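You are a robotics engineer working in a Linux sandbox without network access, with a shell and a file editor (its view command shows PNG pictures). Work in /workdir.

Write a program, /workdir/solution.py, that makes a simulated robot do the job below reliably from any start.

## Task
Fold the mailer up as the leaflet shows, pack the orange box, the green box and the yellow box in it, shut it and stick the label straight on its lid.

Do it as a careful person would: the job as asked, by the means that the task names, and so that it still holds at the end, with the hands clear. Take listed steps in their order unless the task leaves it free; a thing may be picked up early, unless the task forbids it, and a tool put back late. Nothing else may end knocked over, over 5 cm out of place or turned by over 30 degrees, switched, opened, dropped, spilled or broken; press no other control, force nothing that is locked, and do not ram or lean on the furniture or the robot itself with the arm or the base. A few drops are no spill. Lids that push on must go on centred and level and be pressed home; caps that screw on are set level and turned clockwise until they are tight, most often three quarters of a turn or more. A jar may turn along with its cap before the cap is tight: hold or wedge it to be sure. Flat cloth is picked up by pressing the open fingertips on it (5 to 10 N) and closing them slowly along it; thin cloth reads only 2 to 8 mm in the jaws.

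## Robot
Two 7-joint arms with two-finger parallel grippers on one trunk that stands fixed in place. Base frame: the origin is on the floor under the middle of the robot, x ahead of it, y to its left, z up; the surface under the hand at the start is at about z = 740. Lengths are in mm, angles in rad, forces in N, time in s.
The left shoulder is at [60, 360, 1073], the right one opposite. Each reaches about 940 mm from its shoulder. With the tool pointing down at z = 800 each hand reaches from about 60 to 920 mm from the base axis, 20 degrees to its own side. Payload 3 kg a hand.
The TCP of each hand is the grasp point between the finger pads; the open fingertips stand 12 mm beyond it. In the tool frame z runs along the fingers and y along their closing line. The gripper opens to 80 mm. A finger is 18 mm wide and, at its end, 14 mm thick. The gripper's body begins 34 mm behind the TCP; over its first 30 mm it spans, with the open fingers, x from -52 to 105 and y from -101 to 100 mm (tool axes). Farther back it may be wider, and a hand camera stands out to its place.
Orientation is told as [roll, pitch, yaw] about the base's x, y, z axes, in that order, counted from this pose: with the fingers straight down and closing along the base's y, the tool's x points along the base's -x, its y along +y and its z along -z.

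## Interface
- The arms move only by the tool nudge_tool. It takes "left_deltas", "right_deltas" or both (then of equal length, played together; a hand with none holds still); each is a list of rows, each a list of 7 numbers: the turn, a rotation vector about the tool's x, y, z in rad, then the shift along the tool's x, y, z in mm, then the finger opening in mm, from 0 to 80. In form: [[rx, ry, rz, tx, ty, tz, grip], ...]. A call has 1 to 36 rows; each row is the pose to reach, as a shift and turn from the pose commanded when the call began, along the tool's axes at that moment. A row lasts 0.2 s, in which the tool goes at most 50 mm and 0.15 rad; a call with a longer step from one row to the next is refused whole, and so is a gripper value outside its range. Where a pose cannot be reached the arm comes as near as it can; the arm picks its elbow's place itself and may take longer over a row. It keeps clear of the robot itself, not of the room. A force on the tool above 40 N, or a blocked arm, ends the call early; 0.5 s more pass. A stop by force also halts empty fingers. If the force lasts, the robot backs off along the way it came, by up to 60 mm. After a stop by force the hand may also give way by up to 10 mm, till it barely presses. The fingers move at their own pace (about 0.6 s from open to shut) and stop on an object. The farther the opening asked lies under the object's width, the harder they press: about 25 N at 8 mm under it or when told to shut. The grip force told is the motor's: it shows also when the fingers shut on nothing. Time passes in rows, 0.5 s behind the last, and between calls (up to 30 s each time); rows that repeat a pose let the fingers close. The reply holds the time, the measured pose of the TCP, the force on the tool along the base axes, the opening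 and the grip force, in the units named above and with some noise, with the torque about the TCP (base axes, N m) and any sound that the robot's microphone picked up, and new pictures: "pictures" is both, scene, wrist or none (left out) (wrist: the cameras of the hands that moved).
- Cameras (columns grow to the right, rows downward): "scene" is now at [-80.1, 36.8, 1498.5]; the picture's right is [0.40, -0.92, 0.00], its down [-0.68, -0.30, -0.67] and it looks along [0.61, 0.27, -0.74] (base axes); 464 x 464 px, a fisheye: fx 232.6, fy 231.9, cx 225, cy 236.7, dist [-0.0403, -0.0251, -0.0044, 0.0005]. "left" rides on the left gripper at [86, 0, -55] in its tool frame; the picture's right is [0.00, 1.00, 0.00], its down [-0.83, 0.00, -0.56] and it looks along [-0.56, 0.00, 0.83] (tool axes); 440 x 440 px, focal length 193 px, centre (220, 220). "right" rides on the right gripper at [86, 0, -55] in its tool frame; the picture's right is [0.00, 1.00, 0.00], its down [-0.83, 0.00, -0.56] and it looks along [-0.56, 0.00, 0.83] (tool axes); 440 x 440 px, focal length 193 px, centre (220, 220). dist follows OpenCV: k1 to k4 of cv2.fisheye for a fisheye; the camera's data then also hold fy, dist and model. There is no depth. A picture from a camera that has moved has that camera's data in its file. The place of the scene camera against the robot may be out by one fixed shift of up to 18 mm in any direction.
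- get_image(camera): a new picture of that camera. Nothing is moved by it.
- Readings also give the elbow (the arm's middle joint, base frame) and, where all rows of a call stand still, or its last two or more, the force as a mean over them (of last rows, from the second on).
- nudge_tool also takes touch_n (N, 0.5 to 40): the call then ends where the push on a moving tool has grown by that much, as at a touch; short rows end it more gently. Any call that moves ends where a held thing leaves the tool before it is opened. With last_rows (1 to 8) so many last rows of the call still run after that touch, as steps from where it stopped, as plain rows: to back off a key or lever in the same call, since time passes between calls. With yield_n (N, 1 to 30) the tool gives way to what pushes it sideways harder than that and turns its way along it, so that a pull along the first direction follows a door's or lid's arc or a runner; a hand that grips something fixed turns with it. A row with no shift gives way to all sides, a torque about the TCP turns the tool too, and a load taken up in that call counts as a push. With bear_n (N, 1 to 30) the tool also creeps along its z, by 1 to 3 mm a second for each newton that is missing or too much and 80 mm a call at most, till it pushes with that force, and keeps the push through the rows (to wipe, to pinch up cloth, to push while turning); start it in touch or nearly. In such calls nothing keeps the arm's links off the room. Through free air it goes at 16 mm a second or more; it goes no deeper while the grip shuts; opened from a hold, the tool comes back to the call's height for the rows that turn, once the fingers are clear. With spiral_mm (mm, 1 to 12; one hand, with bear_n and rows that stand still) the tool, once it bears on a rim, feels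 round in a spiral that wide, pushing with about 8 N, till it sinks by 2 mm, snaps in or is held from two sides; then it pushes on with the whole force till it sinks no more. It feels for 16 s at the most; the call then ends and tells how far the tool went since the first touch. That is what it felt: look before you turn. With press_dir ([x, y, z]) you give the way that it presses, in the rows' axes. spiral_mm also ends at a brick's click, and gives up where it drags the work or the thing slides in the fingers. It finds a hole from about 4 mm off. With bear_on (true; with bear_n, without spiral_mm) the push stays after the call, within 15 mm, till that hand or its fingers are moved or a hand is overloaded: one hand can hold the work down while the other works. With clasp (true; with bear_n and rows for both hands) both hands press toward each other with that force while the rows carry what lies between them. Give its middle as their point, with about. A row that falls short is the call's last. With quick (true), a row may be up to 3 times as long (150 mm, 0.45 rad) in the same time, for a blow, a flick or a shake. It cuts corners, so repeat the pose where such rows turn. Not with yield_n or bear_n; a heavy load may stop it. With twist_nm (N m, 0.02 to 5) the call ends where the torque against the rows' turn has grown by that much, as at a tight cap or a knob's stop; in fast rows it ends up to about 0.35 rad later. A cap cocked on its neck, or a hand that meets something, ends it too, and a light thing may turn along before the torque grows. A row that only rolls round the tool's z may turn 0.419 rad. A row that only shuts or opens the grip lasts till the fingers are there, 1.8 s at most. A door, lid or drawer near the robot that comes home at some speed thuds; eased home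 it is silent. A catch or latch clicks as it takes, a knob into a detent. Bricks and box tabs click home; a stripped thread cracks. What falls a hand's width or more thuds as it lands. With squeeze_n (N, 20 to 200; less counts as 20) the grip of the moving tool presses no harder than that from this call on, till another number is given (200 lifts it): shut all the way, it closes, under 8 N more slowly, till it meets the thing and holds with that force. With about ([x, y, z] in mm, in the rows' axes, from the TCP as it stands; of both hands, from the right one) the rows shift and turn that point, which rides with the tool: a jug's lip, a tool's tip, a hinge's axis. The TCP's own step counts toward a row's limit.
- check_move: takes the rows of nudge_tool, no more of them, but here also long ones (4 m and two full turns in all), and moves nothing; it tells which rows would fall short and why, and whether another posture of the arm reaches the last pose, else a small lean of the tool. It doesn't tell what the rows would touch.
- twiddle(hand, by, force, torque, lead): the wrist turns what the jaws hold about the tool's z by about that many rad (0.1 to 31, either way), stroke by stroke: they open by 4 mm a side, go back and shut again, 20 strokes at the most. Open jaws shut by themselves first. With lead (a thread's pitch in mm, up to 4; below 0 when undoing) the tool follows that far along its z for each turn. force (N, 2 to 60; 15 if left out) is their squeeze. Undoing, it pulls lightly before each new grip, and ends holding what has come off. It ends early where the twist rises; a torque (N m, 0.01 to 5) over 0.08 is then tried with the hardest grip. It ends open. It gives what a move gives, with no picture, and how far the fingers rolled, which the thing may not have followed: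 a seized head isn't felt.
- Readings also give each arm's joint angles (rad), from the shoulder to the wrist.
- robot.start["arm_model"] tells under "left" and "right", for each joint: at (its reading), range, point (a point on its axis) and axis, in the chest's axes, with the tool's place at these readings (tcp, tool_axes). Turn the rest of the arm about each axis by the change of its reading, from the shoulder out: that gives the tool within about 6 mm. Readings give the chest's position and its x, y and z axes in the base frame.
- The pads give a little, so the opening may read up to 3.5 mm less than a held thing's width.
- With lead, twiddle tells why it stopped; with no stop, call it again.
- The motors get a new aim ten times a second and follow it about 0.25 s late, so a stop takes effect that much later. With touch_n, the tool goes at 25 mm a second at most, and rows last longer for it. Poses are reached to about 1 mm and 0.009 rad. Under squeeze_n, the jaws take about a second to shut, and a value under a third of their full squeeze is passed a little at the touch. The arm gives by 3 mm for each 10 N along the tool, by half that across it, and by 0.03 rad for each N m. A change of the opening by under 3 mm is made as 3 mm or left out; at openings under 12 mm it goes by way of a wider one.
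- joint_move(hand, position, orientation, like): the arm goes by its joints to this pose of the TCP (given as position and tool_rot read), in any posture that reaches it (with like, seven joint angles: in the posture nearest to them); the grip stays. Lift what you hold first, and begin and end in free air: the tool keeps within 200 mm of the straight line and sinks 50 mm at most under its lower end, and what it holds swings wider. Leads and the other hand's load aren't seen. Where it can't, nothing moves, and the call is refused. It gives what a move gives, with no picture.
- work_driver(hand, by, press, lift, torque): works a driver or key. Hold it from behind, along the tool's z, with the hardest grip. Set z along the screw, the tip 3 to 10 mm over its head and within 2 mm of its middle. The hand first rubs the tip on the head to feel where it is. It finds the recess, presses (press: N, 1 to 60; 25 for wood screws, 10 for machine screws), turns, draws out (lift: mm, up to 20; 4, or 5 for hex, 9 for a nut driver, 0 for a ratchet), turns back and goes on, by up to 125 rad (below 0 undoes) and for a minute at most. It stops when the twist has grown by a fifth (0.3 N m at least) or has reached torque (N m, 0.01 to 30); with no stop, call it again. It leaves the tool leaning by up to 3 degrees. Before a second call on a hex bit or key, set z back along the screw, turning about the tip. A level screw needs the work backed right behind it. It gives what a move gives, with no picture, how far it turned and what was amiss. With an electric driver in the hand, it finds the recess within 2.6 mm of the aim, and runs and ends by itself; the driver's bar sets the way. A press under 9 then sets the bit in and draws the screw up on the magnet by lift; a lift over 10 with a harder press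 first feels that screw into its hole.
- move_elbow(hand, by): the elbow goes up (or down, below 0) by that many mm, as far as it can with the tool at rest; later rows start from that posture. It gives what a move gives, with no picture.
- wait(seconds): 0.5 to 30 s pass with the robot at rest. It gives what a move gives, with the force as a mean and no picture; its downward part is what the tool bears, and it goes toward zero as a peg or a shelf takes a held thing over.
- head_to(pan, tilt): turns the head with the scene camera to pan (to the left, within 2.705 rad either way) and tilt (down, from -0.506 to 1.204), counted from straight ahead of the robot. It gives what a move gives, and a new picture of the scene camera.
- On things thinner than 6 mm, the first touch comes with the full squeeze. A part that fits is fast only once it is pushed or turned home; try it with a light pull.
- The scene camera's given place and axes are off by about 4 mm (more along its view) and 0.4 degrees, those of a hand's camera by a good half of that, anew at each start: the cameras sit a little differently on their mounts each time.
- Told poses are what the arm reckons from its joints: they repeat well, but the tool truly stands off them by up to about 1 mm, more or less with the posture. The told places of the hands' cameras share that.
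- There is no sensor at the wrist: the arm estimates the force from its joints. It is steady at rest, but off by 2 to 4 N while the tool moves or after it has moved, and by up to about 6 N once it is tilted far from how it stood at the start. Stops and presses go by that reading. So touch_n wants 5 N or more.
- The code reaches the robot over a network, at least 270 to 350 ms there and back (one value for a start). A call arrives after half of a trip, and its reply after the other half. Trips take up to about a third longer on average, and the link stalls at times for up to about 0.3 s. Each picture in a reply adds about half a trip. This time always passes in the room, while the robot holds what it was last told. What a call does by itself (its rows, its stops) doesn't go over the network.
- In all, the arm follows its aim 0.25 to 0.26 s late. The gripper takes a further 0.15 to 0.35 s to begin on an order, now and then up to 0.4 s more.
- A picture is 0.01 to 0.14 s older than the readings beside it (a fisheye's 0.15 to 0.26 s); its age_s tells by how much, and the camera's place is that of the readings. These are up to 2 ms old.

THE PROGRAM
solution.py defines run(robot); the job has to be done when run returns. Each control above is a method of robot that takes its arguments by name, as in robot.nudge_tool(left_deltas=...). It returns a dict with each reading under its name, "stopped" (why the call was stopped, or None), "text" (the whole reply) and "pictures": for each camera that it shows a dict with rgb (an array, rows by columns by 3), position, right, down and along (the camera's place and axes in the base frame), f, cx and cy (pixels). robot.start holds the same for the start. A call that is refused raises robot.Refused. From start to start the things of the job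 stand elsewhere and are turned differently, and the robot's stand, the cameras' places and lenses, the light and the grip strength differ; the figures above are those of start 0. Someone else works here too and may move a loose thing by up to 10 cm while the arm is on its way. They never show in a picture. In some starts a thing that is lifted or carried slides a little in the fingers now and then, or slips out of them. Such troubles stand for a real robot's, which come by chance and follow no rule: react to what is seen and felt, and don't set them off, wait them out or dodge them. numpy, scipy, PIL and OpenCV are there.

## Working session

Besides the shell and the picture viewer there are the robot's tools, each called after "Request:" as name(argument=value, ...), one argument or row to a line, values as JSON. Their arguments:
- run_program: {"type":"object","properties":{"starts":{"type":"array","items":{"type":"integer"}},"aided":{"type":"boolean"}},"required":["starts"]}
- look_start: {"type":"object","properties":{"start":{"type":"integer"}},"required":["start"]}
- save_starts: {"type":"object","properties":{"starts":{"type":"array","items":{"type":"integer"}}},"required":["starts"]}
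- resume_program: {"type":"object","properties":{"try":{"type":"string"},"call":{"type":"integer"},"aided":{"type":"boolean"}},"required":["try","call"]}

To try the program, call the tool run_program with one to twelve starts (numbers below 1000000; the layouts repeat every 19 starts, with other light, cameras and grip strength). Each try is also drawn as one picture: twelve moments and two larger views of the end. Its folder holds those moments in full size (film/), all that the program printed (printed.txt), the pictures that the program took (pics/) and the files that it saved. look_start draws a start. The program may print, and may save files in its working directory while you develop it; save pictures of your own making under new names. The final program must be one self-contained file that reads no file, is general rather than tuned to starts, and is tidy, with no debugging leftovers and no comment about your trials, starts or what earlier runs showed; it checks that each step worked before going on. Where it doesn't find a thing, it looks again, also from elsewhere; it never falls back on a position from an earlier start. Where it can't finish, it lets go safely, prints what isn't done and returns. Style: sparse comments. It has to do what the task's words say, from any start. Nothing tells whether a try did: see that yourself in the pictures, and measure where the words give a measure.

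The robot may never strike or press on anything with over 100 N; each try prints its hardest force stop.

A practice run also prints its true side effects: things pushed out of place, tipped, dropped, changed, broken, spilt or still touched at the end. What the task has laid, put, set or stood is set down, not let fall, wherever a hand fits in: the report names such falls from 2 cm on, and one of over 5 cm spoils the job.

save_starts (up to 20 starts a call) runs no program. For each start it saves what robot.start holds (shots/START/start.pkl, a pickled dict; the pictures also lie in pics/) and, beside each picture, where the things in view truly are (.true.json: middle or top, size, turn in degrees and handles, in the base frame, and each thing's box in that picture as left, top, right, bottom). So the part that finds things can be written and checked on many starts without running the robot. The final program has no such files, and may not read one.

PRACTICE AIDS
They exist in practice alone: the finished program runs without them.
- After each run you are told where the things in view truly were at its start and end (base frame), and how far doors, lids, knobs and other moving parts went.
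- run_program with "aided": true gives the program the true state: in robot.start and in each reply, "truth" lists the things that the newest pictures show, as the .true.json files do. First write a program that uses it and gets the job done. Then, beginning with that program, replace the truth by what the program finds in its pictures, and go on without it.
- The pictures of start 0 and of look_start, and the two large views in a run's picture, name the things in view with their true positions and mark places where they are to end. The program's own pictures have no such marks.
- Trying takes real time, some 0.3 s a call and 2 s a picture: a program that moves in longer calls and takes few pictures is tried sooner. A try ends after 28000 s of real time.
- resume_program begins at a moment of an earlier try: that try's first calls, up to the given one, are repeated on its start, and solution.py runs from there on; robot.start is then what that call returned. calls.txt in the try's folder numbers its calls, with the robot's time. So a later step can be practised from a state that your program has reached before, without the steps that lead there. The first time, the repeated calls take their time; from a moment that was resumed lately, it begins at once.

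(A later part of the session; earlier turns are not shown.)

```bash
cd /workdir; sed -n 1,175p exp.py; cat dev.py build.py sm.sh
```

```text
HN = {1: 'left', -1: 'right'}
def press(b, h, x, y, R, g=80, depth=10):
    b.go(**{h: [P(b, low(R, g, x, y, 7), R, g)]})
    b.go(**{h: [P(b, low(R, g, x, y, 3 - depth), R, g)]}, step=1.6)
def cage(b, x, y):
    s = 1 if np.arctan2(b.M[1, 0], b.M[0, 0]) > 0 else -1
    def at(gap, z): return {HN[k]: P(b, (k * s * (77 + gap), k * (160 + gap), z + 12), hand(-90 * k), 0) for k in (1, -1)}
    def go(*poses, **kw): b.go(**{h: [p[h] for p in poses] for h in HN.values()}, **kw)
    go(at(8, 120), at(8, 8)); go(at(8, 0.5), at(0.3, 0.5), step=2.5); b.expect('cage')
    O0, a0 = b.O.copy(), np.degrees(np.arctan2(b.M[1, 0], b.M[0, 0])); O1 = np.array([x, y, 740.])
    n = int(max(np.linalg.norm(O1 - O0) / 8, abs(a0) / 2)) + 1; path = []
    for t in np.arange(1, n + 1) / n:
        b.O, b.M = O0 + t * (O1 - O0), rot('z', a0 * (1 - t)); path.append(at(0.3, 0.5))
    b.expect(); go(*path, at(0.3, 0.5), at(0.3, 0.5), at(3, 0.5), at(5, 10), at(5, 100))
def front(b):
    H, U = 'right', 'left'
    RH = hand(180, 0, 40); Y = 60; YH = -45; XH = 33; R = hand(180, 180, 20)
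    def at(x, z): return P(b, np.array([x, Y, z]) - R @ [-9, 0, 12], R, 0)
    b.go(**{H: [P(b, low(RH, 80, XH, YH, 80), RH, 80)], U: [at(-150, 100)]})
    b.go(**{H: [P(b, low(RH, 80, XH, YH, 7), RH, 80)], U: [at(-145, -13)]})
    b.go(**{H: [P(b, low(RH, 80, XH, YH, -4), RH, 80), P(b, low(RH, 80, XH - 3, YH, -8), RH, 80)], U: [at(-131, -13)] * 2}, step=1.6)
    def tip(th):
        r = np.interp(th, [0, 25, 50, 70, 90], [70.5, 70.5, 71, 71, 60])
        e = np.array([-61.5 - r * C(th) - 1.5 * S(th), Y, 1.5 + r * S(th) - 1.5 * C(th)]) + R[:, 2] * np.interp(th, [0, 70, 90], [13, 13, 0])
        return at(e[0], e[2])
    b.expect(F=150)
    b.go(**{U: [tip(t) for t in [*range(0, 140, 5), *range(140, 157, 2)]]}); b.expect('F'); peek(b, 'F', U)
    b.r.wait(seconds=8)
    b.go(**{U: [tip(t) for t in range(150, 69, -10)] + [at(-105, 80), at(-105, 150)]})
    b.expect(F=86); peek(b, 'rel', U)
    b.go(**{H: [P(b, low(RH, 80, XH, YH, 100), RH, 80)]})
def edge(b, k, x, y0, ln, th, d, dz=0, cam=-1):
    R = hand(90 * k * cam, 90 * k, np.interp(th, [8, 50], [0, 20]))
    return P(b, np.array([x, k * (y0 + (ln - d) * C(th) + 1.5 * S(th)), 1.5 + (ln - d) * S(th) - 1.5 * C(th) + dz]) - R @ [-9 * cam, 0, 12], R, 0)
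def wing(b, bite=4.0):
    def at(k, th, d, dz=0): return edge(b, k, 205, 87.5, 62.5, th, d, dz)
    def both(*poses, **kw): b.go(**{HN[k]: [at(k, *p) for p in poses] for k in (1, -1)}, **kw)
    both((0, -8, 130), (0, -8, 8)); both((0, -8, 0), (0, bite, 0), (0, bite, 0), step=2.5); b.expect('clasp')
    b.go(right=[at(-1, t, np.interp(t, [30, 70], [bite, 2])) for t in range(3, 61, 3)]); peek(b, 'clasp', 'right')
    b.go(right=[at(-1, t, -4, -3) for t in range(54, 15, -8)] + [at(-1, 20, -15, 0), at(-1, 20, -15, 100)], left=[at(1, 0, 2, 0), at(1, 0, 0, 0)] + [at(1, 0, -2, 0)] * 3 + [at(1, 0, -10, 2), at(1, 0, -10, 130)]); b.expect(rW=27)
def behind(b, th, az, tilt, y, rad, dz=0):
    R = hand(az + 180, az, tilt); n = np.array([S(th), 0, -C(th)])
    p = touch(R, 0, np.array([61.5 + rad * C(th), y, 1.5 + rad * S(th)]) + 1.5 * n, n, 3)
    p[2] = max(p[2], 0.8 - corners(R)[:, 2].min()) + dz
    return P(b, p, R, 0)
def back(b):
    R = hand(90, -90, 50)
    def at(th, y=-103, dz=0): return P(b, np.array([75.5 + 121 * C(th) - 12 * S(th), y, 2.3 + 121 * S(th) + 12 * C(th) + dz]) - R @ [9, 0, 12], R, 0)
    RH = hand(); XH = -28; YH = 20
    b.go(left=[P(b, (XH, YH, 160), RH, 80)], right=[at(0, -165, 80)])
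    b.go(left=[P(b, (XH, YH, 19), RH, 80)], right=[at(0, -152, 2)])
    b.go(left=[P(b, (XH, YH, 6), RH, 80)], right=[at(0, -134)], step=1.8)
    b.go(right=[at(0, -130, 10), at(0, -120, 30), at(4)], step=5, pictures='wrist'); b.expect('hook', rW=45)
    b.go(right=[at(t) for t in range(8, 113, 4)]); b.expect('B95', B=100, lid=0); peek(b, 'B100', 'right')
    b.go(right=[at(t) for t in range(104, 23, -8)] + [at(24, -190)]); b.expect(B=31, rW=34)
def back2(b):
    K = np.array([[18, -80, 60, -76, 118], [30, -78, 65, -76, 108], [45, -75, 70, -76, 100], [60, -72, 72, -76, 95], [105, -70, 72, -76, 95], [125, -62, 62, -76, 88], [150, -58, 55, -76, 85]])
    def at(th, dy=0):
        az, tilt, y, rad = [np.interp(th, K[:, 0], c) for c in K.T[1:]]
        return behind(b, th, az, tilt, y + dy, rad)
    RH = hand(90, 90, 20); XH = -28; YH = 20
    b.go(left=[P(b, (XH, YH, 30), hand(), 80), P(b, (XH, YH, 130), hand(), 80), P(b, (XH, 195, 150), hand(), 80), P(b, (0, 195, 150), RH, 80)])
    press(b, 'left', 0, 190, RH)
    b.go(right=[at(18, -110), at(18)]); b.expect('in')
    b.go(right=[at(t) for t in [*range(20, 125, 4), *range(127, 149, 3)]]); b.expect('B148', B=145)
    b.r.wait(seconds=8); peek(b, 'B', 'right')
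    b.go(right=[at(t) for t in range(140, 55, -8)] + [at(56, -140)]); b.expect(B=82, rW=32, lBE=-7, rBE=-7)
    R = hand(90, -90, 70)
    def tip(x, y, z): return P(b, np.array([x, y, z]) - R @ [0, 0, 12], R, 0)
    b.go(right=[tip(100, -220, 140), tip(0, -200, 140), tip(0, -118, 140), tip(78, -118, 135)], step=20); peek(b, 'back', 'left')
    b.go(right=[tip(30, -125, 135), tip(0, -220, 140)]); b.expect(B=72); peek(b, 'parked', 'left')
def hold(b, k):
    RH = hand(90 * k, 90 * k, 20)
    b.go(**{HN[k]: [P(b, (0, 250 * k, 150), RH, 80)]}); press(b, HN[k], 0, 190 * k, RH)
def unhold(b, k):
    RH = hand(90 * k, 90 * k, 20)
    b.go(**{HN[k]: [P(b, (0, 200 * k, 60), RH, 80), P(b, (0, 270 * k, 150), RH, 80)]})
def ears(b, k):
    h = HN[k]; n = h[0]
    def at(x, y, z, g, tilt=50):
        R = hand(-90 * k, 90 * k, tilt)
        return P(b, np.array([x, k * y, z]) - R @ [9, 0, 12], R, g)
    go = lambda *p, **kw: b.go(**{h: list(p)}, **kw)
    b.dense = 'wrist'
    go(at(20, 220, 90, 80), at(48, 175, 20, 80), at(48, 134, 20, 80), step=20); b.expect('e0')
    go(at(20, 134, 20, 80), step=8); go(at(0, 132, 20, 80), step=8); b.expect('e1', **{n + 'BE': 35})
    go(at(0, 118, 20, 56), step=8); go(at(0, 99, 20, 44), step=8); b.expect('e2', **{n + 'BE': 90})
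    go(at(0, 185, 20, 44), at(-125, 185, 20, 0), at(-125, 134, 20, 0), step=20); b.expect('e3', **{n + 'BE': 48})
    go(at(-70, 136, 20, 0), at(-50, 130, 20, 0), at(-36, 116, 20, 0), at(-32, 99, 20, 0), step=8); b.expect('e4', **{n + 'FE': 85})
    go(at(-32, 160, 20, 0), at(2, 160, 20, 48), at(2, 150, 20, 48), step=20); b.expect(**{n + 'FE': 45})
    go(at(2, 120, 20, 48), at(2, 95, 20, 40), step=8); b.expect('e5', **{n + 'FE': 90, n + 'BE': 90})
    go(at(2, 76, 20, 40), at(2, 76, 20, 76), at(2, 76, 20, 76), step=5); b.expect('e6', **{n + 'FE': 148, n + 'BE': 148})
    b.r.wait(seconds=3)
    go(at(7, 76, 20, 76), step=2)
    b.r.wait(seconds=3)
    go(at(0, 130, 30, 50), at(0, 200, 80, 50), step=15); b.expect(**{n + 'FE': 82, n + 'BE': 82})
    b.dense = None
def upright(b):
    R = hand(-90, 90, 60)
    def tip(x, y, z): return P(b, np.array([x, y, z]) - R @ [0, 0, 12], R, 0)
    b.go(left=[tip(-110, 170, 70), tip(-110, 80, 55), tip(-78, 80, 55), tip(-75, 80, 55), tip(-95, 80, 55), tip(-95, 200, 90)], step=15); b.expect(F=87)
    b.go(left=[tip(150, 200, 135), tip(150, 135, 135), tip(100, 135, 135), tip(66, 135, 135), tip(120, 135, 135), tip(120, 230, 135)], step=15); b.expect(B=85); peek(b, 'up', 'scene')
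def roll(b, k, X):
    h = HN[k]; n = h[0]
    go = lambda *p, **kw: b.go(**{h: list(p)}, **kw)
    def at(th, d, dz=0): return edge(b, k, 0, 176, 72, th, d, dz, cam=1)
    go(at(0, -8, 130), at(0, -8, 8)); go(at(0, -8, 0.4), at(0, 2, 0.4), step=1.5); go(at(0, 6, 0.4), at(0, 6, 0.4), step=1.2); b.expect('bite')
    b.dense = 'wrist'
    go(*[at(t, np.interp(t, [20, 60], [6, 3])) for t in range(3, 61, 3)]); b.expect('60', **{n + 'T': 30, n + 'I': 30})
    def tip(y, z, tilt, g, cam, x):
        R = hand(180 - k * (180 - cam), 90 * k, tilt); c = corners(R, g); w = np.exp(-k * c[:, 1] / 1.5)
        return P(b, np.array([x, k * y, z]) - w @ c / w.sum() * [0, 1, 1], R, g)
    def at(O, chi, rho, tilt, g, cam=180, x=X):
        D = O + chi
        return tip(98.5 + 73 * C(O) + 6.8 * C(O + chi / 2) + rho * C(D) + 1.5 * S(D), 1.5 + 73 * S(O) + 6.8 * S(O + chi / 2) + rho * S(D) - 1.5 * C(D), tilt, g, cam, x)
    def ex(O, chi): b.expect(f'{O},{chi}', **{n + 'O': O, n + 'T': chi / 2, n + 'I': chi / 2, n + 'FE': 90, n + 'BE': 90})
    go(at(3, 80, 50, 20, 0, 90, 0), at(12, 82, 45, 20, 0, 100, X / 3), at(22, 82, 45, 22, 0, 140, X * 2 / 3), at(32, 82, 45, 28, 0), step=6); ex(32, 82)
    go(at(40, 82, 45, 35, 70), at(50, 82, 45, 42, 70), at(60, 84, 45, 44, 70), step=6); ex(60, 84)
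    go(at(72, 86, 45, 38, 70), at(72, 86, 45, 38, 42), at(80, 88, 45, 30, 42), at(88, 90, 45, 22, 42), step=6); ex(88, 90)
    def straddle(z, tilt, g, gap=1):
        R = hand(180, 90 * k, tilt)
        return P(b, np.array([X, k * (100 + gap), z]) - R @ [0, k * g / 2, 12], R, g)
    go(straddle(50, 10, 42), straddle(35, 0, 42), step=4); ex(90, 135)
    go(*[straddle(35, 0, g) for g in (36, 30, 24)], step=3); ex(90, 160)
    b.dense = None
def latch(b, k, X):
    h = HN[k]; n = h[0]
    go = lambda *p, **kw: b.go(**{h: list(p)}, pictures='wrist', **kw)
    def at(z, g, tilt=0):
        R = hand(180, -90 * k, tilt)
        return P(b, np.array([X, k * 95, z - 20]) + R @ [0, 0, 14], R, g)
    go(*[at(82, 0)] * 4, step=2); b.expect(**{n + 'T': 88, n + 'I': 92})
    for i in range(4):
        if b.last[h + '_width'] < 12: break
        go(*[at(82, 0, 6)] * 3, *[at(82, 0, -4)] * 3, at(82, 0, 0), turn=0.05)
    go(at(70, 0), step=1.6)
    for i in range(20):
        if 'click' in b.last['text'] or (b.mock and i): break
        z = max(b.loc(b.pose(h)[0])[2] + 34 - 10.3, 65)
        go(*[at(z, 0, 8)] * 3, *[at(z, 0, -3)] * 2, turn=0.05)
    go(at(76, 0, 0), step=2, turn=0.05)
    b.cmd[h] = b.pose(h)
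    b.go(**{h: [(None, None, 36)] * 3 + [at(140, 36)]}, step=20)
def walls(b):
    roll(b, 1, -5); latch(b, 1, -5); unhold(b, -1)
def top(b, k, x=-10):
    R = hand(180, 90 * k, 40); h = HN[k]
    b.go(**{h: [P(b, low(R, 0, x, 95 * k, 130), R, 0), P(b, low(R, 0, x, 95 * k, 81), R, 0)]}); b.go(**{h: [P(b, low(R, 0, x, 95 * k, 67), R, 0)]}, step=1.6)
def untop(b, k, x=-10):
    R = hand(180, 90 * k, 40)
    b.go(**{HN[k]: [P(b, low(R, 0, x, 95 * k, 90), R, 0), P(b, (x, 260 * k, 200), R, 0)]})
def flatten(b):
    R = hand(90, -90, 70)
    def tip(x, y, z): return P(b, np.array([x, y, z]) - R @ [0, 0, 12], R, 0)
    b.go(right=[tip(0, -220, 140), tip(0, -120, 138)]); b.go(right=[tip(88, -120, 138)] + [tip(88, -120, 138)] * 5, step=12, pictures='scene'); b.expect(rW=-8)
    b.go(right=[tip(30, -125, 138), tip(20, -230, 140)], pictures='wrist')
def walls2(b):
    R = hand(180, 90, 40)
    b.go(left=[P(b, low(R, 0, -10, 95, 130), R, 0)], right=[P(b, (0, -260, 160), hand(90, -90, 50), 0)]); retruth(b)
    top(b, 1); flatten(b); b.go(right=[P(b, (0, -290, 170), hand(180), 0)])
    roll(b, -1, -25); latch(b, -1, -25); untop(b, 1)
def pack(b):
    T = {t['name']: t for t in b.r.get_image(camera='right')['truth']} if not b.mock else {t['name']: t for t in b.r.start['truth']}
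    for name, ln, w, y, tilt, pitch in (('orange box', 78, 46, -41, 16, 10), ('yellow box', 56, 36, 46, 16, 10), ('green box', 64, 42, 4, 0, 22)):
        for hover in (90, 45, 22):
            t = T[name]; c = np.array([*t['centre'][:2], 756.]); a = (t['yaw'] + 180) % 180 - 180
            G = hand(a, a, pitch); u = np.array([C(a), S(a), 0]); v = np.array([-S(a), C(a), 0]); off = ln / 2 - 14
            p = c + off * u - 12 * G[:, 2] + [0, 0, -1]
            r = b.go(right=[(p + [0, 0, hover], G, w + 14)], step=30, pictures='wrist'); T.update({t['name']: t for t in r['truth']}); L(hover, T[name]['centre'])
        body = np.array([c + i * u * ln / 2 + j * v * w / 2 + [0, 0, 8 * k] for i in (-1, 1) for j in (-1, 1) for k in (-1, 1)])
        body = (body - p) @ G
        b.go(right=[(p, G, w + 14)], step=5)
        b.go(right=[(None, None, 0)] * 4 + [(p + [0, 0, 125], G, 0)], step=25)
        R = hand(180, -90 * np.sign(y), tilt); x = -off + 2
        palm = 77.5 - (90.2 - abs(y) + 34 * S(tilt)) * np.tan(np.radians(tilt)) - 34 * C(tilt)


# ======== DEV ========
import pickle, time, traceback, base64, zlib
STATE = None
STOP = None
SHORT = {'front': 'F', 'back': 'B', 'lid': 'lid', 'tuck': 'tuck', **{(k, s): n + v for s, n in ((1, 'l'), (-1, 'r')) for k, v in {'front ear': 'FE', 'back ear': 'BE', 'wing': 'W', 'outer': 'O', 'top': 'T', 'inner': 'I'}.items()}}
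LONG = {'mailer front wall': 'front', 'mailer back wall': 'back', 'mailer lid': 'lid', 'mailer tuck flap': 'tuck', **{f'mailer {HANDS[s]} {a}': (k, s) for s in HANDS for a, k in {'front ear': 'front ear', 'back ear': 'back ear', 'lid wing': 'wing', 'outer wall': 'outer', 'wall top': 'top', 'inner wall': 'inner'}.items()}}
QR = np.array([[-2.86, -1.73, -2.86, 0.1, -2.86, -0.58, -3.65], [2.86, 1.73, 2.86, 3.04, 2.86, 3.12, 2.08]])
def L(*a):
    with open('log.txt', 'a') as f: print(*a, file=f)
def truth_of(reply):
    T = {}
    for t in reply.get('truth') or []:
        if t['name'] in LONG: T[LONG[t['name']]] = t['now']
        elif t['name'] == 'mailer': T.update(x=t['centre'][0], y=t['centre'][1], yaw=(t['yaw'] + 180) % 180 - 90, tilt=t['tilt'], zz=t['centre'][2])
        else: T[t['name']] = t
    return T
def fmt(p): return '(%.1f,%.1f,%.1f)' % (p['x'], p['y'], p['yaw']) if p and 'x' in p else str(None)
class Proxy:
    def __init__(s, r, n=0): s.r, s.n, s.Refused, s.start, s.job, s.last, s.T = r, n, r.Refused, r.start, None, r.start, {}
    def __getattr__(s, name):
        f = getattr(s.r, name)
        def call(**k):
            where = [fr for fr in traceback.extract_stack() if fr.name not in ('move', 'both', 'go', 'fly', 'call', 'peek', 'wait', '<lambda>')][-1]
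            try: rep = f(**k)
            except s.Refused as e:
                L('   REFUSED', where.name, e); raise
            s.n += 1; s.last = rep if rep['pictures'] else s.last; s.T.update(truth_of(rep))
            msg = ''
            for side, h in HANDS.items():
                if h + '_deltas' in k:
                    o, ax, _ = s.job.arms.aim[side]; want = o + ax @ np.array(k[h + '_deltas'][-1][3:6])
                    e = (np.array(rep[h + '_position']) - want) @ turn(UP, s.job.mailer['yaw'])
                    msg += ' %s[%d] e=%s w=%.1f' % (h[0], len(k[h + '_deltas']), ','.join('%.1f' % v for v in e), rep[h + '_width'])
                q = np.array(rep[h + '_joint angles']); mg = np.minimum(q - QR[0], QR[1] - q)
                if h + '_deltas' in k and mg.min() < 0.15 or k.get('hand') == h: msg += ' %sq=%s' % (h[0], ','.join('%.1f' % v for v in q))
                F = np.array(rep[h + '_ft_force']) @ turn(UP, s.job.mailer['yaw'])
                if np.abs(F).max() > 4: msg += ' %sF=%s' % (h[0], ','.join('%.0f' % v for v in F))
            odd = [l for l in rep['text'].split('\n') if any(w in l for w in ('reach', 'heard', 'short', 'itself', 'near'))]
            L(s.n, 't=%.0f' % rep['clock'], '%s:%d' % (where.name, where.lineno), msg, 'STOP ' + rep['stopped'][:90] if rep['stopped'] else '', *[l[:200] for l in odd])
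            return rep
        return call
def pack_pics(views):
    return [(v.camera.name, {**v.picture, 'rgb': cv2.imencode('.png', v.picture['rgb'])[1]}, v.opening) for v in views]
_vinit = View.__init__
def vinit(s, c, p, opening=None): _vinit(s, c, p, opening); s.opening = opening
View.__init__ = vinit
PX = None
def record(kind, views, *args):
    with open('looks.pkl', 'ab') as f:
        pickle.dump(dict(kind=kind, n=PX.n, pics=pack_pics(views), args=args, truth=truth_of(PX.last), cams={n: dict(c.__dict__) for n, c in PX.job.cameras.items()}), f)
_fm, _fl, _fb, _pk = find_mailer, find_label, find_box, packed
def find_mailer(views, state, moved=(), span=None):
    t = time.process_time(); out = _fm(views, state, moved, span); record('mailer', views, dict(state), list(moved), span, out); T = truth_of(PX.last)
    if out: L('   SEEN', fmt(out), 'true', fmt(T), 'tilt', T.get('tilt'), 'ov=%.2f' % overlap(views, 'brown', mailer_bodies(out)), *['%s=%.0f/%s' % (n, out[k], '%.0f' % T[k] if k in T else '?') for k, n in SHORT.items() if abs(out[k]) > 2.5 or abs(T.get(k, 0)) > 2.5], 'cpu %.1f' % (time.process_time() - t))
    else: L('   NOT SEEN span', span, 'true', fmt(T), *['%s=%.0f' % (n, T[k]) for k, n in SHORT.items() if abs(T.get(k, 0)) > 2.5])
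    return out
def tt(name):
    t = truth_of(PX.last).get(name); return t and (t['centre'], t['yaw'], t['tilt'])
def find_label(views, guess):
    out = _fl(views, guess); record('label', views, dict(guess), out); L('   LABEL', fmt(out), 'true', tt('label')); return out
def find_box(view, name, guess, board):
    out = _fb(view, name, guess, board); record('box', [view], name, dict(guess), board, out); L('   BOX', name, fmt(out), 'true', tt(name + ' box')); return out
def packed(views, name, mailer):
    out = _pk(views, name, mailer); record('packed', views, name, dict(mailer), out); t = tt(name + ' box')
    L('   PACKED', name, out, t and (local(t[0], mailer).round(), t[1] - round(mailer['yaw']), t[2])); return out
_bp = Job.best_place
def best_place(s, rooms, depths):
    g, gap = _bp(s, rooms, depths); L('   ROOM', rooms[0], 'now %.0f' % s.gaps(rooms[0], s.mailer)[0], 'best', fmt(g), '%.0f' % gap); return g, gap
Job.best_place = best_place
_att = Job.withdraw
def withdraw(s):
    import sys
    L('   WITHDRAW', str(sys.exc_info()[1])[:60], *[f'{fr.name}:{fr.lineno}' for fr in traceback.extract_tb(sys.exc_info()[2])]); _att(s)
Job.withdraw = withdraw
def run(robot):
    global PX
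    st = pickle.loads(zlib.decompress(base64.b64decode(STATE))) if STATE else None
    PX = px = Proxy(robot, st['n'] if st else 0)
    if st: px.start = dict(robot.start, pictures={})
    job = px.job = Job(px)
    if st:
        job.__dict__.update(st['job'])
        for n, d in st['cams'].items(): job.cameras[n] = Camera.__new__(Camera); job.cameras[n].__dict__.update(d)
        if st['boxes']: job.look()
    steps = job.steps(); states = {}
    for i, (name, step) in enumerate(steps):
        if st and i < st['i']: continue
        states[i] = dict(i=i, name=name, n=px.n, boxes=name.startswith('pack'), job={k: pickle.loads(pickle.dumps(v)) for k, v in job.__dict__.items() if k not in ('robot', 'arms', 'cameras', 'views')}, cams={n: dict(c.__dict__) for n, c in job.cameras.items()})
        pickle.dump(states, open('states.pkl', 'wb'))
        if i == STOP: print('stopped before', name); return
        L('==', i, name, 'call', px.n)
        try: step()
        except Trouble as trouble:
            job.withdraw(); print(f'Stopped in {i} {name}: {trouble}'); L('FAILED', name, trouble); return
        except Exception:
            L('FAILED', traceback.format_exc()); raise
        if i == 0: L('   table', fmt(job.table), 'board', fmt(job.board), 'label', fmt(job.label), *[(n, c.fix.round(1)) for n, c in job.cameras.items()])
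    L('DONE'); print('done')
"""build.py [stop=N] [from=RUN:STEP] [x=extra.py] | final"""
import sys,glob,pickle,zlib,base64
s=''.join(open(f).read() for f in sorted(glob.glob('/workdir/src/*.py')))
A=dict(a.split('=') for a in sys.argv[1:] if '=' in a)
if 'final' not in sys.argv:
    d=open('/workdir/dev.py').read()
    if 'stop' in A: d=d.replace('STOP = None','STOP = '+A['stop'])
    if 'from' in A:
        run,i=A['from'].split(':'); run=glob.glob(f'/workdir/runs/{run}*')[0]; st=pickle.load(open(run+'/states.pkl','rb'))[int(i)]
        d=d.replace('STATE = None','STATE = '+repr(base64.b64encode(zlib.compress(pickle.dumps(st))).decode())); print('resume',run.split('/')[-1],'call',st['n'],st['name'])
    s+=d
    if 'x' in A: s+=open(A['x']).read()
open('/workdir/solution.py','w').write(s); compile(s,'s','exec')
#!/bin/bash
# summary of runs: ./sm.sh 059
for d in /workdir/runs/$1*; do echo "### $(basename $d)"; grep -E "^==|SEEN|ROOM|STOP|FAILED|WITHDRAW|REFUSED|reach|PACKED|DONE|LABEL|table|Error" $d/log.txt | grep -v "feel_table" | cut -c1-${2:-200}; done
```

```bash
cd /workdir; ls runs | tail -20; sed -n '/^== 4/,$p' runs/061_start0/log.txt | cut -c1-230
```

```text
058_start0
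058_start11
058_start17
058_start2
058_start5
058_start6
058_start8
058_start9
059_start0
059_start17
059_start2
059_start9
060_start0
060_start17
060_start2
060_start9
061_start0
061_start17
061_start2
061_start9
== 4 raise the back wall call 42
   ROOM back now 30 best (496.4,125.0,0.0) 28
43 t=168 lift_back:880  l[27] e=-0.7,0.5,-0.7 w=80.2 r[27] e=0.2,0.1,0.1 w=0.0 
44 t=170 lift_back:881  l[5] e=0.4,0.9,-0.4 w=80.2 r[5] e=-0.4,0.2,-0.5 w=0.0 
45 t=173 lift_back:882  l[10] e=0.6,0.2,8.6 w=80.2 lF=-3,6,24 r[10] e=-0.0,0.6,0.6 w=0.0 
46 t=176 lift_back:883  lF=-3,6,23 r[14] e=0.3,-1.0,0.7 w=0.0 
47 t=183 lift_back:884  lF=-3,6,24 r[27] e=0.4,0.8,0.9 w=0.0 rF=5,0,0 
48 t=186 lift_back:885  lF=-3,6,24 r[10] e=0.3,-0.0,0.4 w=0.0 rF=4,-1,1 
49 t=187 lift_back:887  l[4] e=-1.1,0.0,0.1 w=80.2 
50 t=192 press:675  l[17] e=0.7,-0.4,0.2 w=80.2 
51 t=194 press:676  l[9] e=0.7,0.4,9.2 w=80.2 lF=-3,-4,25 
52 t=197 lift_back:889  lF=-2,-4,24 r[3] e=0.3,1.0,-0.8 w=0.0 
53 t=198 raise_back:907  lF=-3,-3,25 r[3] e=0.1,-0.2,0.6 w=0.0 
54 t=206 raise_back:908  lF=-1,0,23 r[36] e=0.0,0.0,0.4 w=0.0 
55 t=208 raise_back:908  lF=-2,1,23 r[2] e=1.8,0.3,2.2 w=0.0 rF=6,3,5 
56 t=216 raise_back:909  lF=-2,0,24 rF=5,3,3 
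57 t=221 raise_back:910  lF=-2,0,24 r[15] e=-0.7,-0.2,-0.3 w=0.0 rF=5,2,-0 
58 t=222 let_go:688  l[4] e=-0.4,0.9,-0.5 w=80.2 rF=4,1,-1 
59 t=230 overview:723  l[28] e=0.4,-0.1,0.1 w=80.2 r[28] e=-0.1,0.8,-1.1 w=80.2 
   SEEN (491.7,125.5,1.5) true (491.0,125.0,1.0) tilt 0 ov=0.95 F=92/? B=80/? lFE=-27/-26 rFE=-28/-26 rW=33/36 cpu 1.0
== 5 fold in the right ears call 59
   ROOM right ears now 27 best (506.4,115.0,0.0) 30
60 t=235 press:675  l[7] e=-0.3,-0.8,0.1 w=80.2 lF=4,-0,2 
61 t=237 press:676  l[9] e=-0.3,0.4,9.1 w=80.2 lF=-4,-2,27 
62 t=244 push_wing:916  lF=-4,-3,29 r[31] e=-1.1,-0.1,0.5 w=0.0 rF=5,3,-1 
63 t=247 push_wing:917  lF=-4,-2,28 r[6] e=0.2,-0.4,-0.1 w=0.0 rF=5,2,-1 
64 t=249 push_wing:918  lF=-3,-2,27 r[5] e=0.4,0.2,-0.1 w=0.0 rF=6,3,-1 
65 t=251 fold_ears:929  lF=-3,-2,27 r[5] e=-0.3,-0.1,-0.2 w=79.4 
66 t=255 fold_ears:930  lF=-3,-2,27 r[8] e=0.7,-0.6,0.2 w=79.4 
67 t=258 fold_ears:931  lF=-3,-2,27 r[13] e=0.8,-0.7,-0.2 w=44.1 
68 t=262 fold_ears:932  lF=-2,-3,27 r[15] e=0.5,-0.3,-0.2 w=0.0 
69 t=266 fold_ears:933  lF=-1,-2,27 r[16] e=0.5,-1.8,-0.0 w=0.0 
70 t=269 fold_ears:934  lF=-1,-2,27 r[7] e=0.4,-0.8,-0.2 w=47.9 
71 t=271 fold_ears:935  lF=-1,-2,27 r[8] e=0.4,-1.8,-0.6 w=39.9 
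72 t=274 fold_ears:936  lF=-1,-1,27 r[6] e=0.6,-0.7,0.3 w=75.6 
73 t=278 fold_ears:937  lF=-1,-1,27 
74 t=279 fold_ears:938  lF=-1,-1,27 r[3] e=0.2,-1.2,0.2 w=75.6 
75 t=283 fold_ears:939  lF=-0,-1,26 
76 t=286 fold_ears:940  lF=-0,-1,26 r[10] e=-0.1,-1.0,0.4 w=49.8 
77 t=288 let_go:688  l[4] e=-0.4,1.6,0.1 w=80.2 
78 t=295 overview:723  l[29] e=0.0,-0.9,-0.2 w=80.2 r[29] e=1.1,0.7,-0.7 w=79.8 
   SEEN (493.5,125.8,1.8) true (493.0,126.0,2.0) tilt 0 ov=0.96 F=79/? B=57/? lFE=-27/-26 rFE=88/84 rBE=89/86 rW=33/33 cpu 0.8
== 6 fold in the left ears call 78
   ROOM left ears now -35 best (486.4,55.0,0.0) 15
79 t=300 make_room:798  l[9] e=-0.8,0.2,-0.1 w=36.1 r[9] e=-0.8,0.4,0.4 w=79.8 
80 t=303 make_room:799  l[8] e=0.1,0.1,0.0 w=2.7 
81 t=306 make_room:800  l[9] e=-0.3,0.4,-0.2 w=2.7 
82 t=310 make_room:802  l[11] e=-0.0,0.6,0.2 w=29.6 
83 t=312 overview:723  l[7] e=1.4,0.1,-0.6 w=80.2 r[7] e=-0.7,0.0,0.1 w=79.8 
   SEEN (476.4,56.3,0.4) true (476.0,56.0,0.0) tilt 0 ov=0.95 F=91/? B=61/? lFE=-26/-26 rFE=88/84 rBE=89/86 rW=33/33 cpu 0.4
84 t=315 press:675  r[7] e=0.5,0.3,-0.9 w=79.8 
85 t=318 press:676  r[9] e=0.7,0.1,9.9 w=79.8 rF=-4,-0,24 
86 t=324 fold_ears:929  l[27] e=-0.3,0.6,1.2 w=80.2 rF=-4,1,24 
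87 t=327 fold_ears:930  l[8] e=0.6,0.1,-0.8 w=80.2 rF=-3,1,24 
88 t=330 fold_ears:931  l[13] e=0.2,-0.1,-1.0 w=44.1 rF=-3,-2,24 
89 t=334 fold_ears:932  l[15] e=0.5,-0.6,-0.7 w=0.0 rF=-3,-1,24 
90 t=338 fold_ears:933  l[16] e=0.3,-0.1,-1.2 w=0.0 rF=-3,-1,24 
91 t=341 fold_ears:934  l[7] e=0.4,0.0,-0.8 w=47.9 rF=-3,-0,24 
92 t=343 fold_ears:935  l[8] e=0.5,0.3,-1.1 w=40.7 rF=-2,-2,24 
93 t=346 fold_ears:936  l[6] e=0.9,-0.1,-0.6 w=75.2 rF=-2,-1,24 
94 t=350 fold_ears:937  rF=-2,-1,24 
95 t=351 fold_ears:938  l[3] e=0.5,0.2,-0.6 w=75.2 rF=-2,-1,24 
96 t=355 fold_ears:939  rF=-2,-1,24 
97 t=358 fold_ears:940  l[10] e=-0.1,-0.7,-0.2 w=50.2 rF=-1,-2,23 
98 t=360 let_go:688  r[4] e=0.3,0.5,-0.3 w=79.8 
99 t=367 overview:723  l[29] e=1.0,0.5,-0.7 w=80.2 r[29] e=0.7,-0.5,0.9 w=79.8 
   SEEN (481.1,54.9,-0.4) true (488.0,55.0,-1.0) tilt 30 ov=0.91 F=104/75 lFE=82/85 lBE=80/? rFE=88/84 rBE=88/86 rW=32/? cpu 1.8
   ROOM left ears now 16 best (486.4,55.0,0.0) 15
100 t=373 press:675  r[7] e=-0.3,1.1,-0.4 w=79.8 
101 t=376 press:676  r[9] e=0.1,0.2,10.0 w=79.8 rF=-6,1,27 
102 t=382 fold_ears:929  l[27] e=-0.8,0.7,1.1 w=80.2 rF=-6,2,28 
103 t=385 fold_ears:930  l[8] e=-0.1,-0.4,-0.5 w=80.2 rF=-5,2,27 
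104 t=388 fold_ears:931  l[13] e=0.3,0.7,0.3 w=43.7 rF=-5,2,27 
105 t=392 fold_ears:932  l[15] e=0.2,-0.0,-0.9 w=0.0 rF=-5,2,26 
106 t=396 fold_ears:933  l[16] e=0.2,1.4,-0.1 w=0.0 rF=-5,2,27 
107 t=399 fold_ears:934  l[7] e=0.3,-0.1,-0.5 w=48.3 rF=-5,2,27 
108 t=401 fold_ears:935  l[8] e=0.3,0.0,-0.0 w=40.3 lF=5,1,1 rF=-5,2,27 
109 t=404 fold_ears:936  l[6] e=0.2,0.2,-0.3 w=75.6 lF=5,1,-0 rF=-5,1,27 
110 t=408 fold_ears:937  lF=5,1,0 rF=-5,1,27 
111 t=409 fold_ears:938  l[3] e=-0.0,0.7,-0.1 w=76.0 rF=-5,1,27 
112 t=413 fold_ears:939  rF=-5,1,27 
113 t=416 fold_ears:940  l[10] e=0.3,0.0,-0.6 w=50.2 rF=-4,2,27 
114 t=418 let_go:688  r[4] e=-0.8,-0.5,-0.8 w=79.8 
115 t=424 overview:723  l[29] e=0.2,-0.8,-0.1 w=80.2 r[29] e=0.9,-0.6,0.0 w=79.8 
   SEEN (489.0,64.0,-0.0) true (489.0,64.0,0.0) tilt 7 ov=0.95 F=77/? lFE=85/95 lBE=83/56 rFE=88/84 rBE=88/86 rW=32/? cpu 2.1
   ROOM left ears now 6 best (486.4,55.0,0.0) 15
116 t=432 make_room:798  l[9] e=-0.5,0.4,-0.8 w=35.7 r[9] e=0.2,-0.2,0.6 w=79.8 
117 t=435 make_room:799  l[8] e=0.9,0.8,0.3 w=2.7 
118 t=437 make_room:800  l[2] e=1.6,0.4,0.4 w=2.7 
119 t=440 make_room:802  l[11] e=0.2,-0.4,0.2 w=29.6 
120 t=443 overview:723  l[7] e=1.4,0.2,0.7 w=79.8 r[7] e=-0.6,0.5,0.0 w=79.8 
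   SEEN (475.7,55.1,0.6) true (476.0,55.0,0.0) tilt 9 ov=0.95 F=87/? lFE=85/95 lBE=82/55 rFE=88/84 rBE=88/86 rW=32/? cpu 0.6
121 t=447 press:675  r[7] e=-0.2,-1.5,0.3 w=79.8 
122 t=450 press:676  r[10] e=0.9,-0.5,9.9 w=79.8 rF=-6,-3,28 
123 t=456 fold_ears:929  l[27] e=-0.3,-1.0,0.4 w=79.8 rF=-6,-2,28 
124 t=458 fold_ears:930  l[8] e=-0.2,0.5,-0.3 w=79.8 rF=-5,-2,28 
125 t=462 fold_ears:931  l[13] e=-0.2,0.1,0.1 w=44.1 lF=5,-0,-1 rF=-5,-2,28 
126 t=466 fold_ears:932  l[15] e=-0.4,0.5,-0.3 w=0.0 rF=-5,-1,28 
127 t=470 fold_ears:933  l[16] e=-0.3,0.7,-0.4 w=0.0 rF=-5,-2,28 
128 t=472 fold_ears:934  l[7] e=-0.1,1.1,-0.5 w=48.3 rF=-4,-1,27 
129 t=475 fold_ears:935  l[8] e=0.3,0.8,-0.0 w=40.3 rF=-4,-1,28 
130 t=477 fold_ears:936  l[6] e=-0.1,0.4,0.1 w=75.6 rF=-4,-2,28 
131 t=481 fold_ears:937  rF=-4,-2,28 
132 t=483 fold_ears:938  l[3] e=-0.9,0.5,-0.3 w=75.2 rF=-3,-1,27 
133 t=487 fold_ears:939  rF=-3,-1,27 
134 t=490 fold_ears:940  l[10] e=0.2,0.3,-0.2 w=50.2 rF=-3,-2,27 
135 t=492 let_go:688  r[4] e=1.0,1.3,-0.3 w=79.8 
136 t=499 overview:723  l[29] e=0.5,0.6,-0.5 w=80.2 r[29] e=1.1,0.6,0.3 w=79.8 
   SEEN (479.1,55.6,-0.2) true (479.0,55.0,0.0) tilt 6 ov=0.96 F=81/78 lFE=84/95 lBE=73/56 rFE=88/84 rBE=88/86 rW=32/? cpu 2.1
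   WITHDRAW it does not look as it should run:1361 <lambda>:1218 attempt:1208
FAILED fold in the left ears it does not look as it should
```

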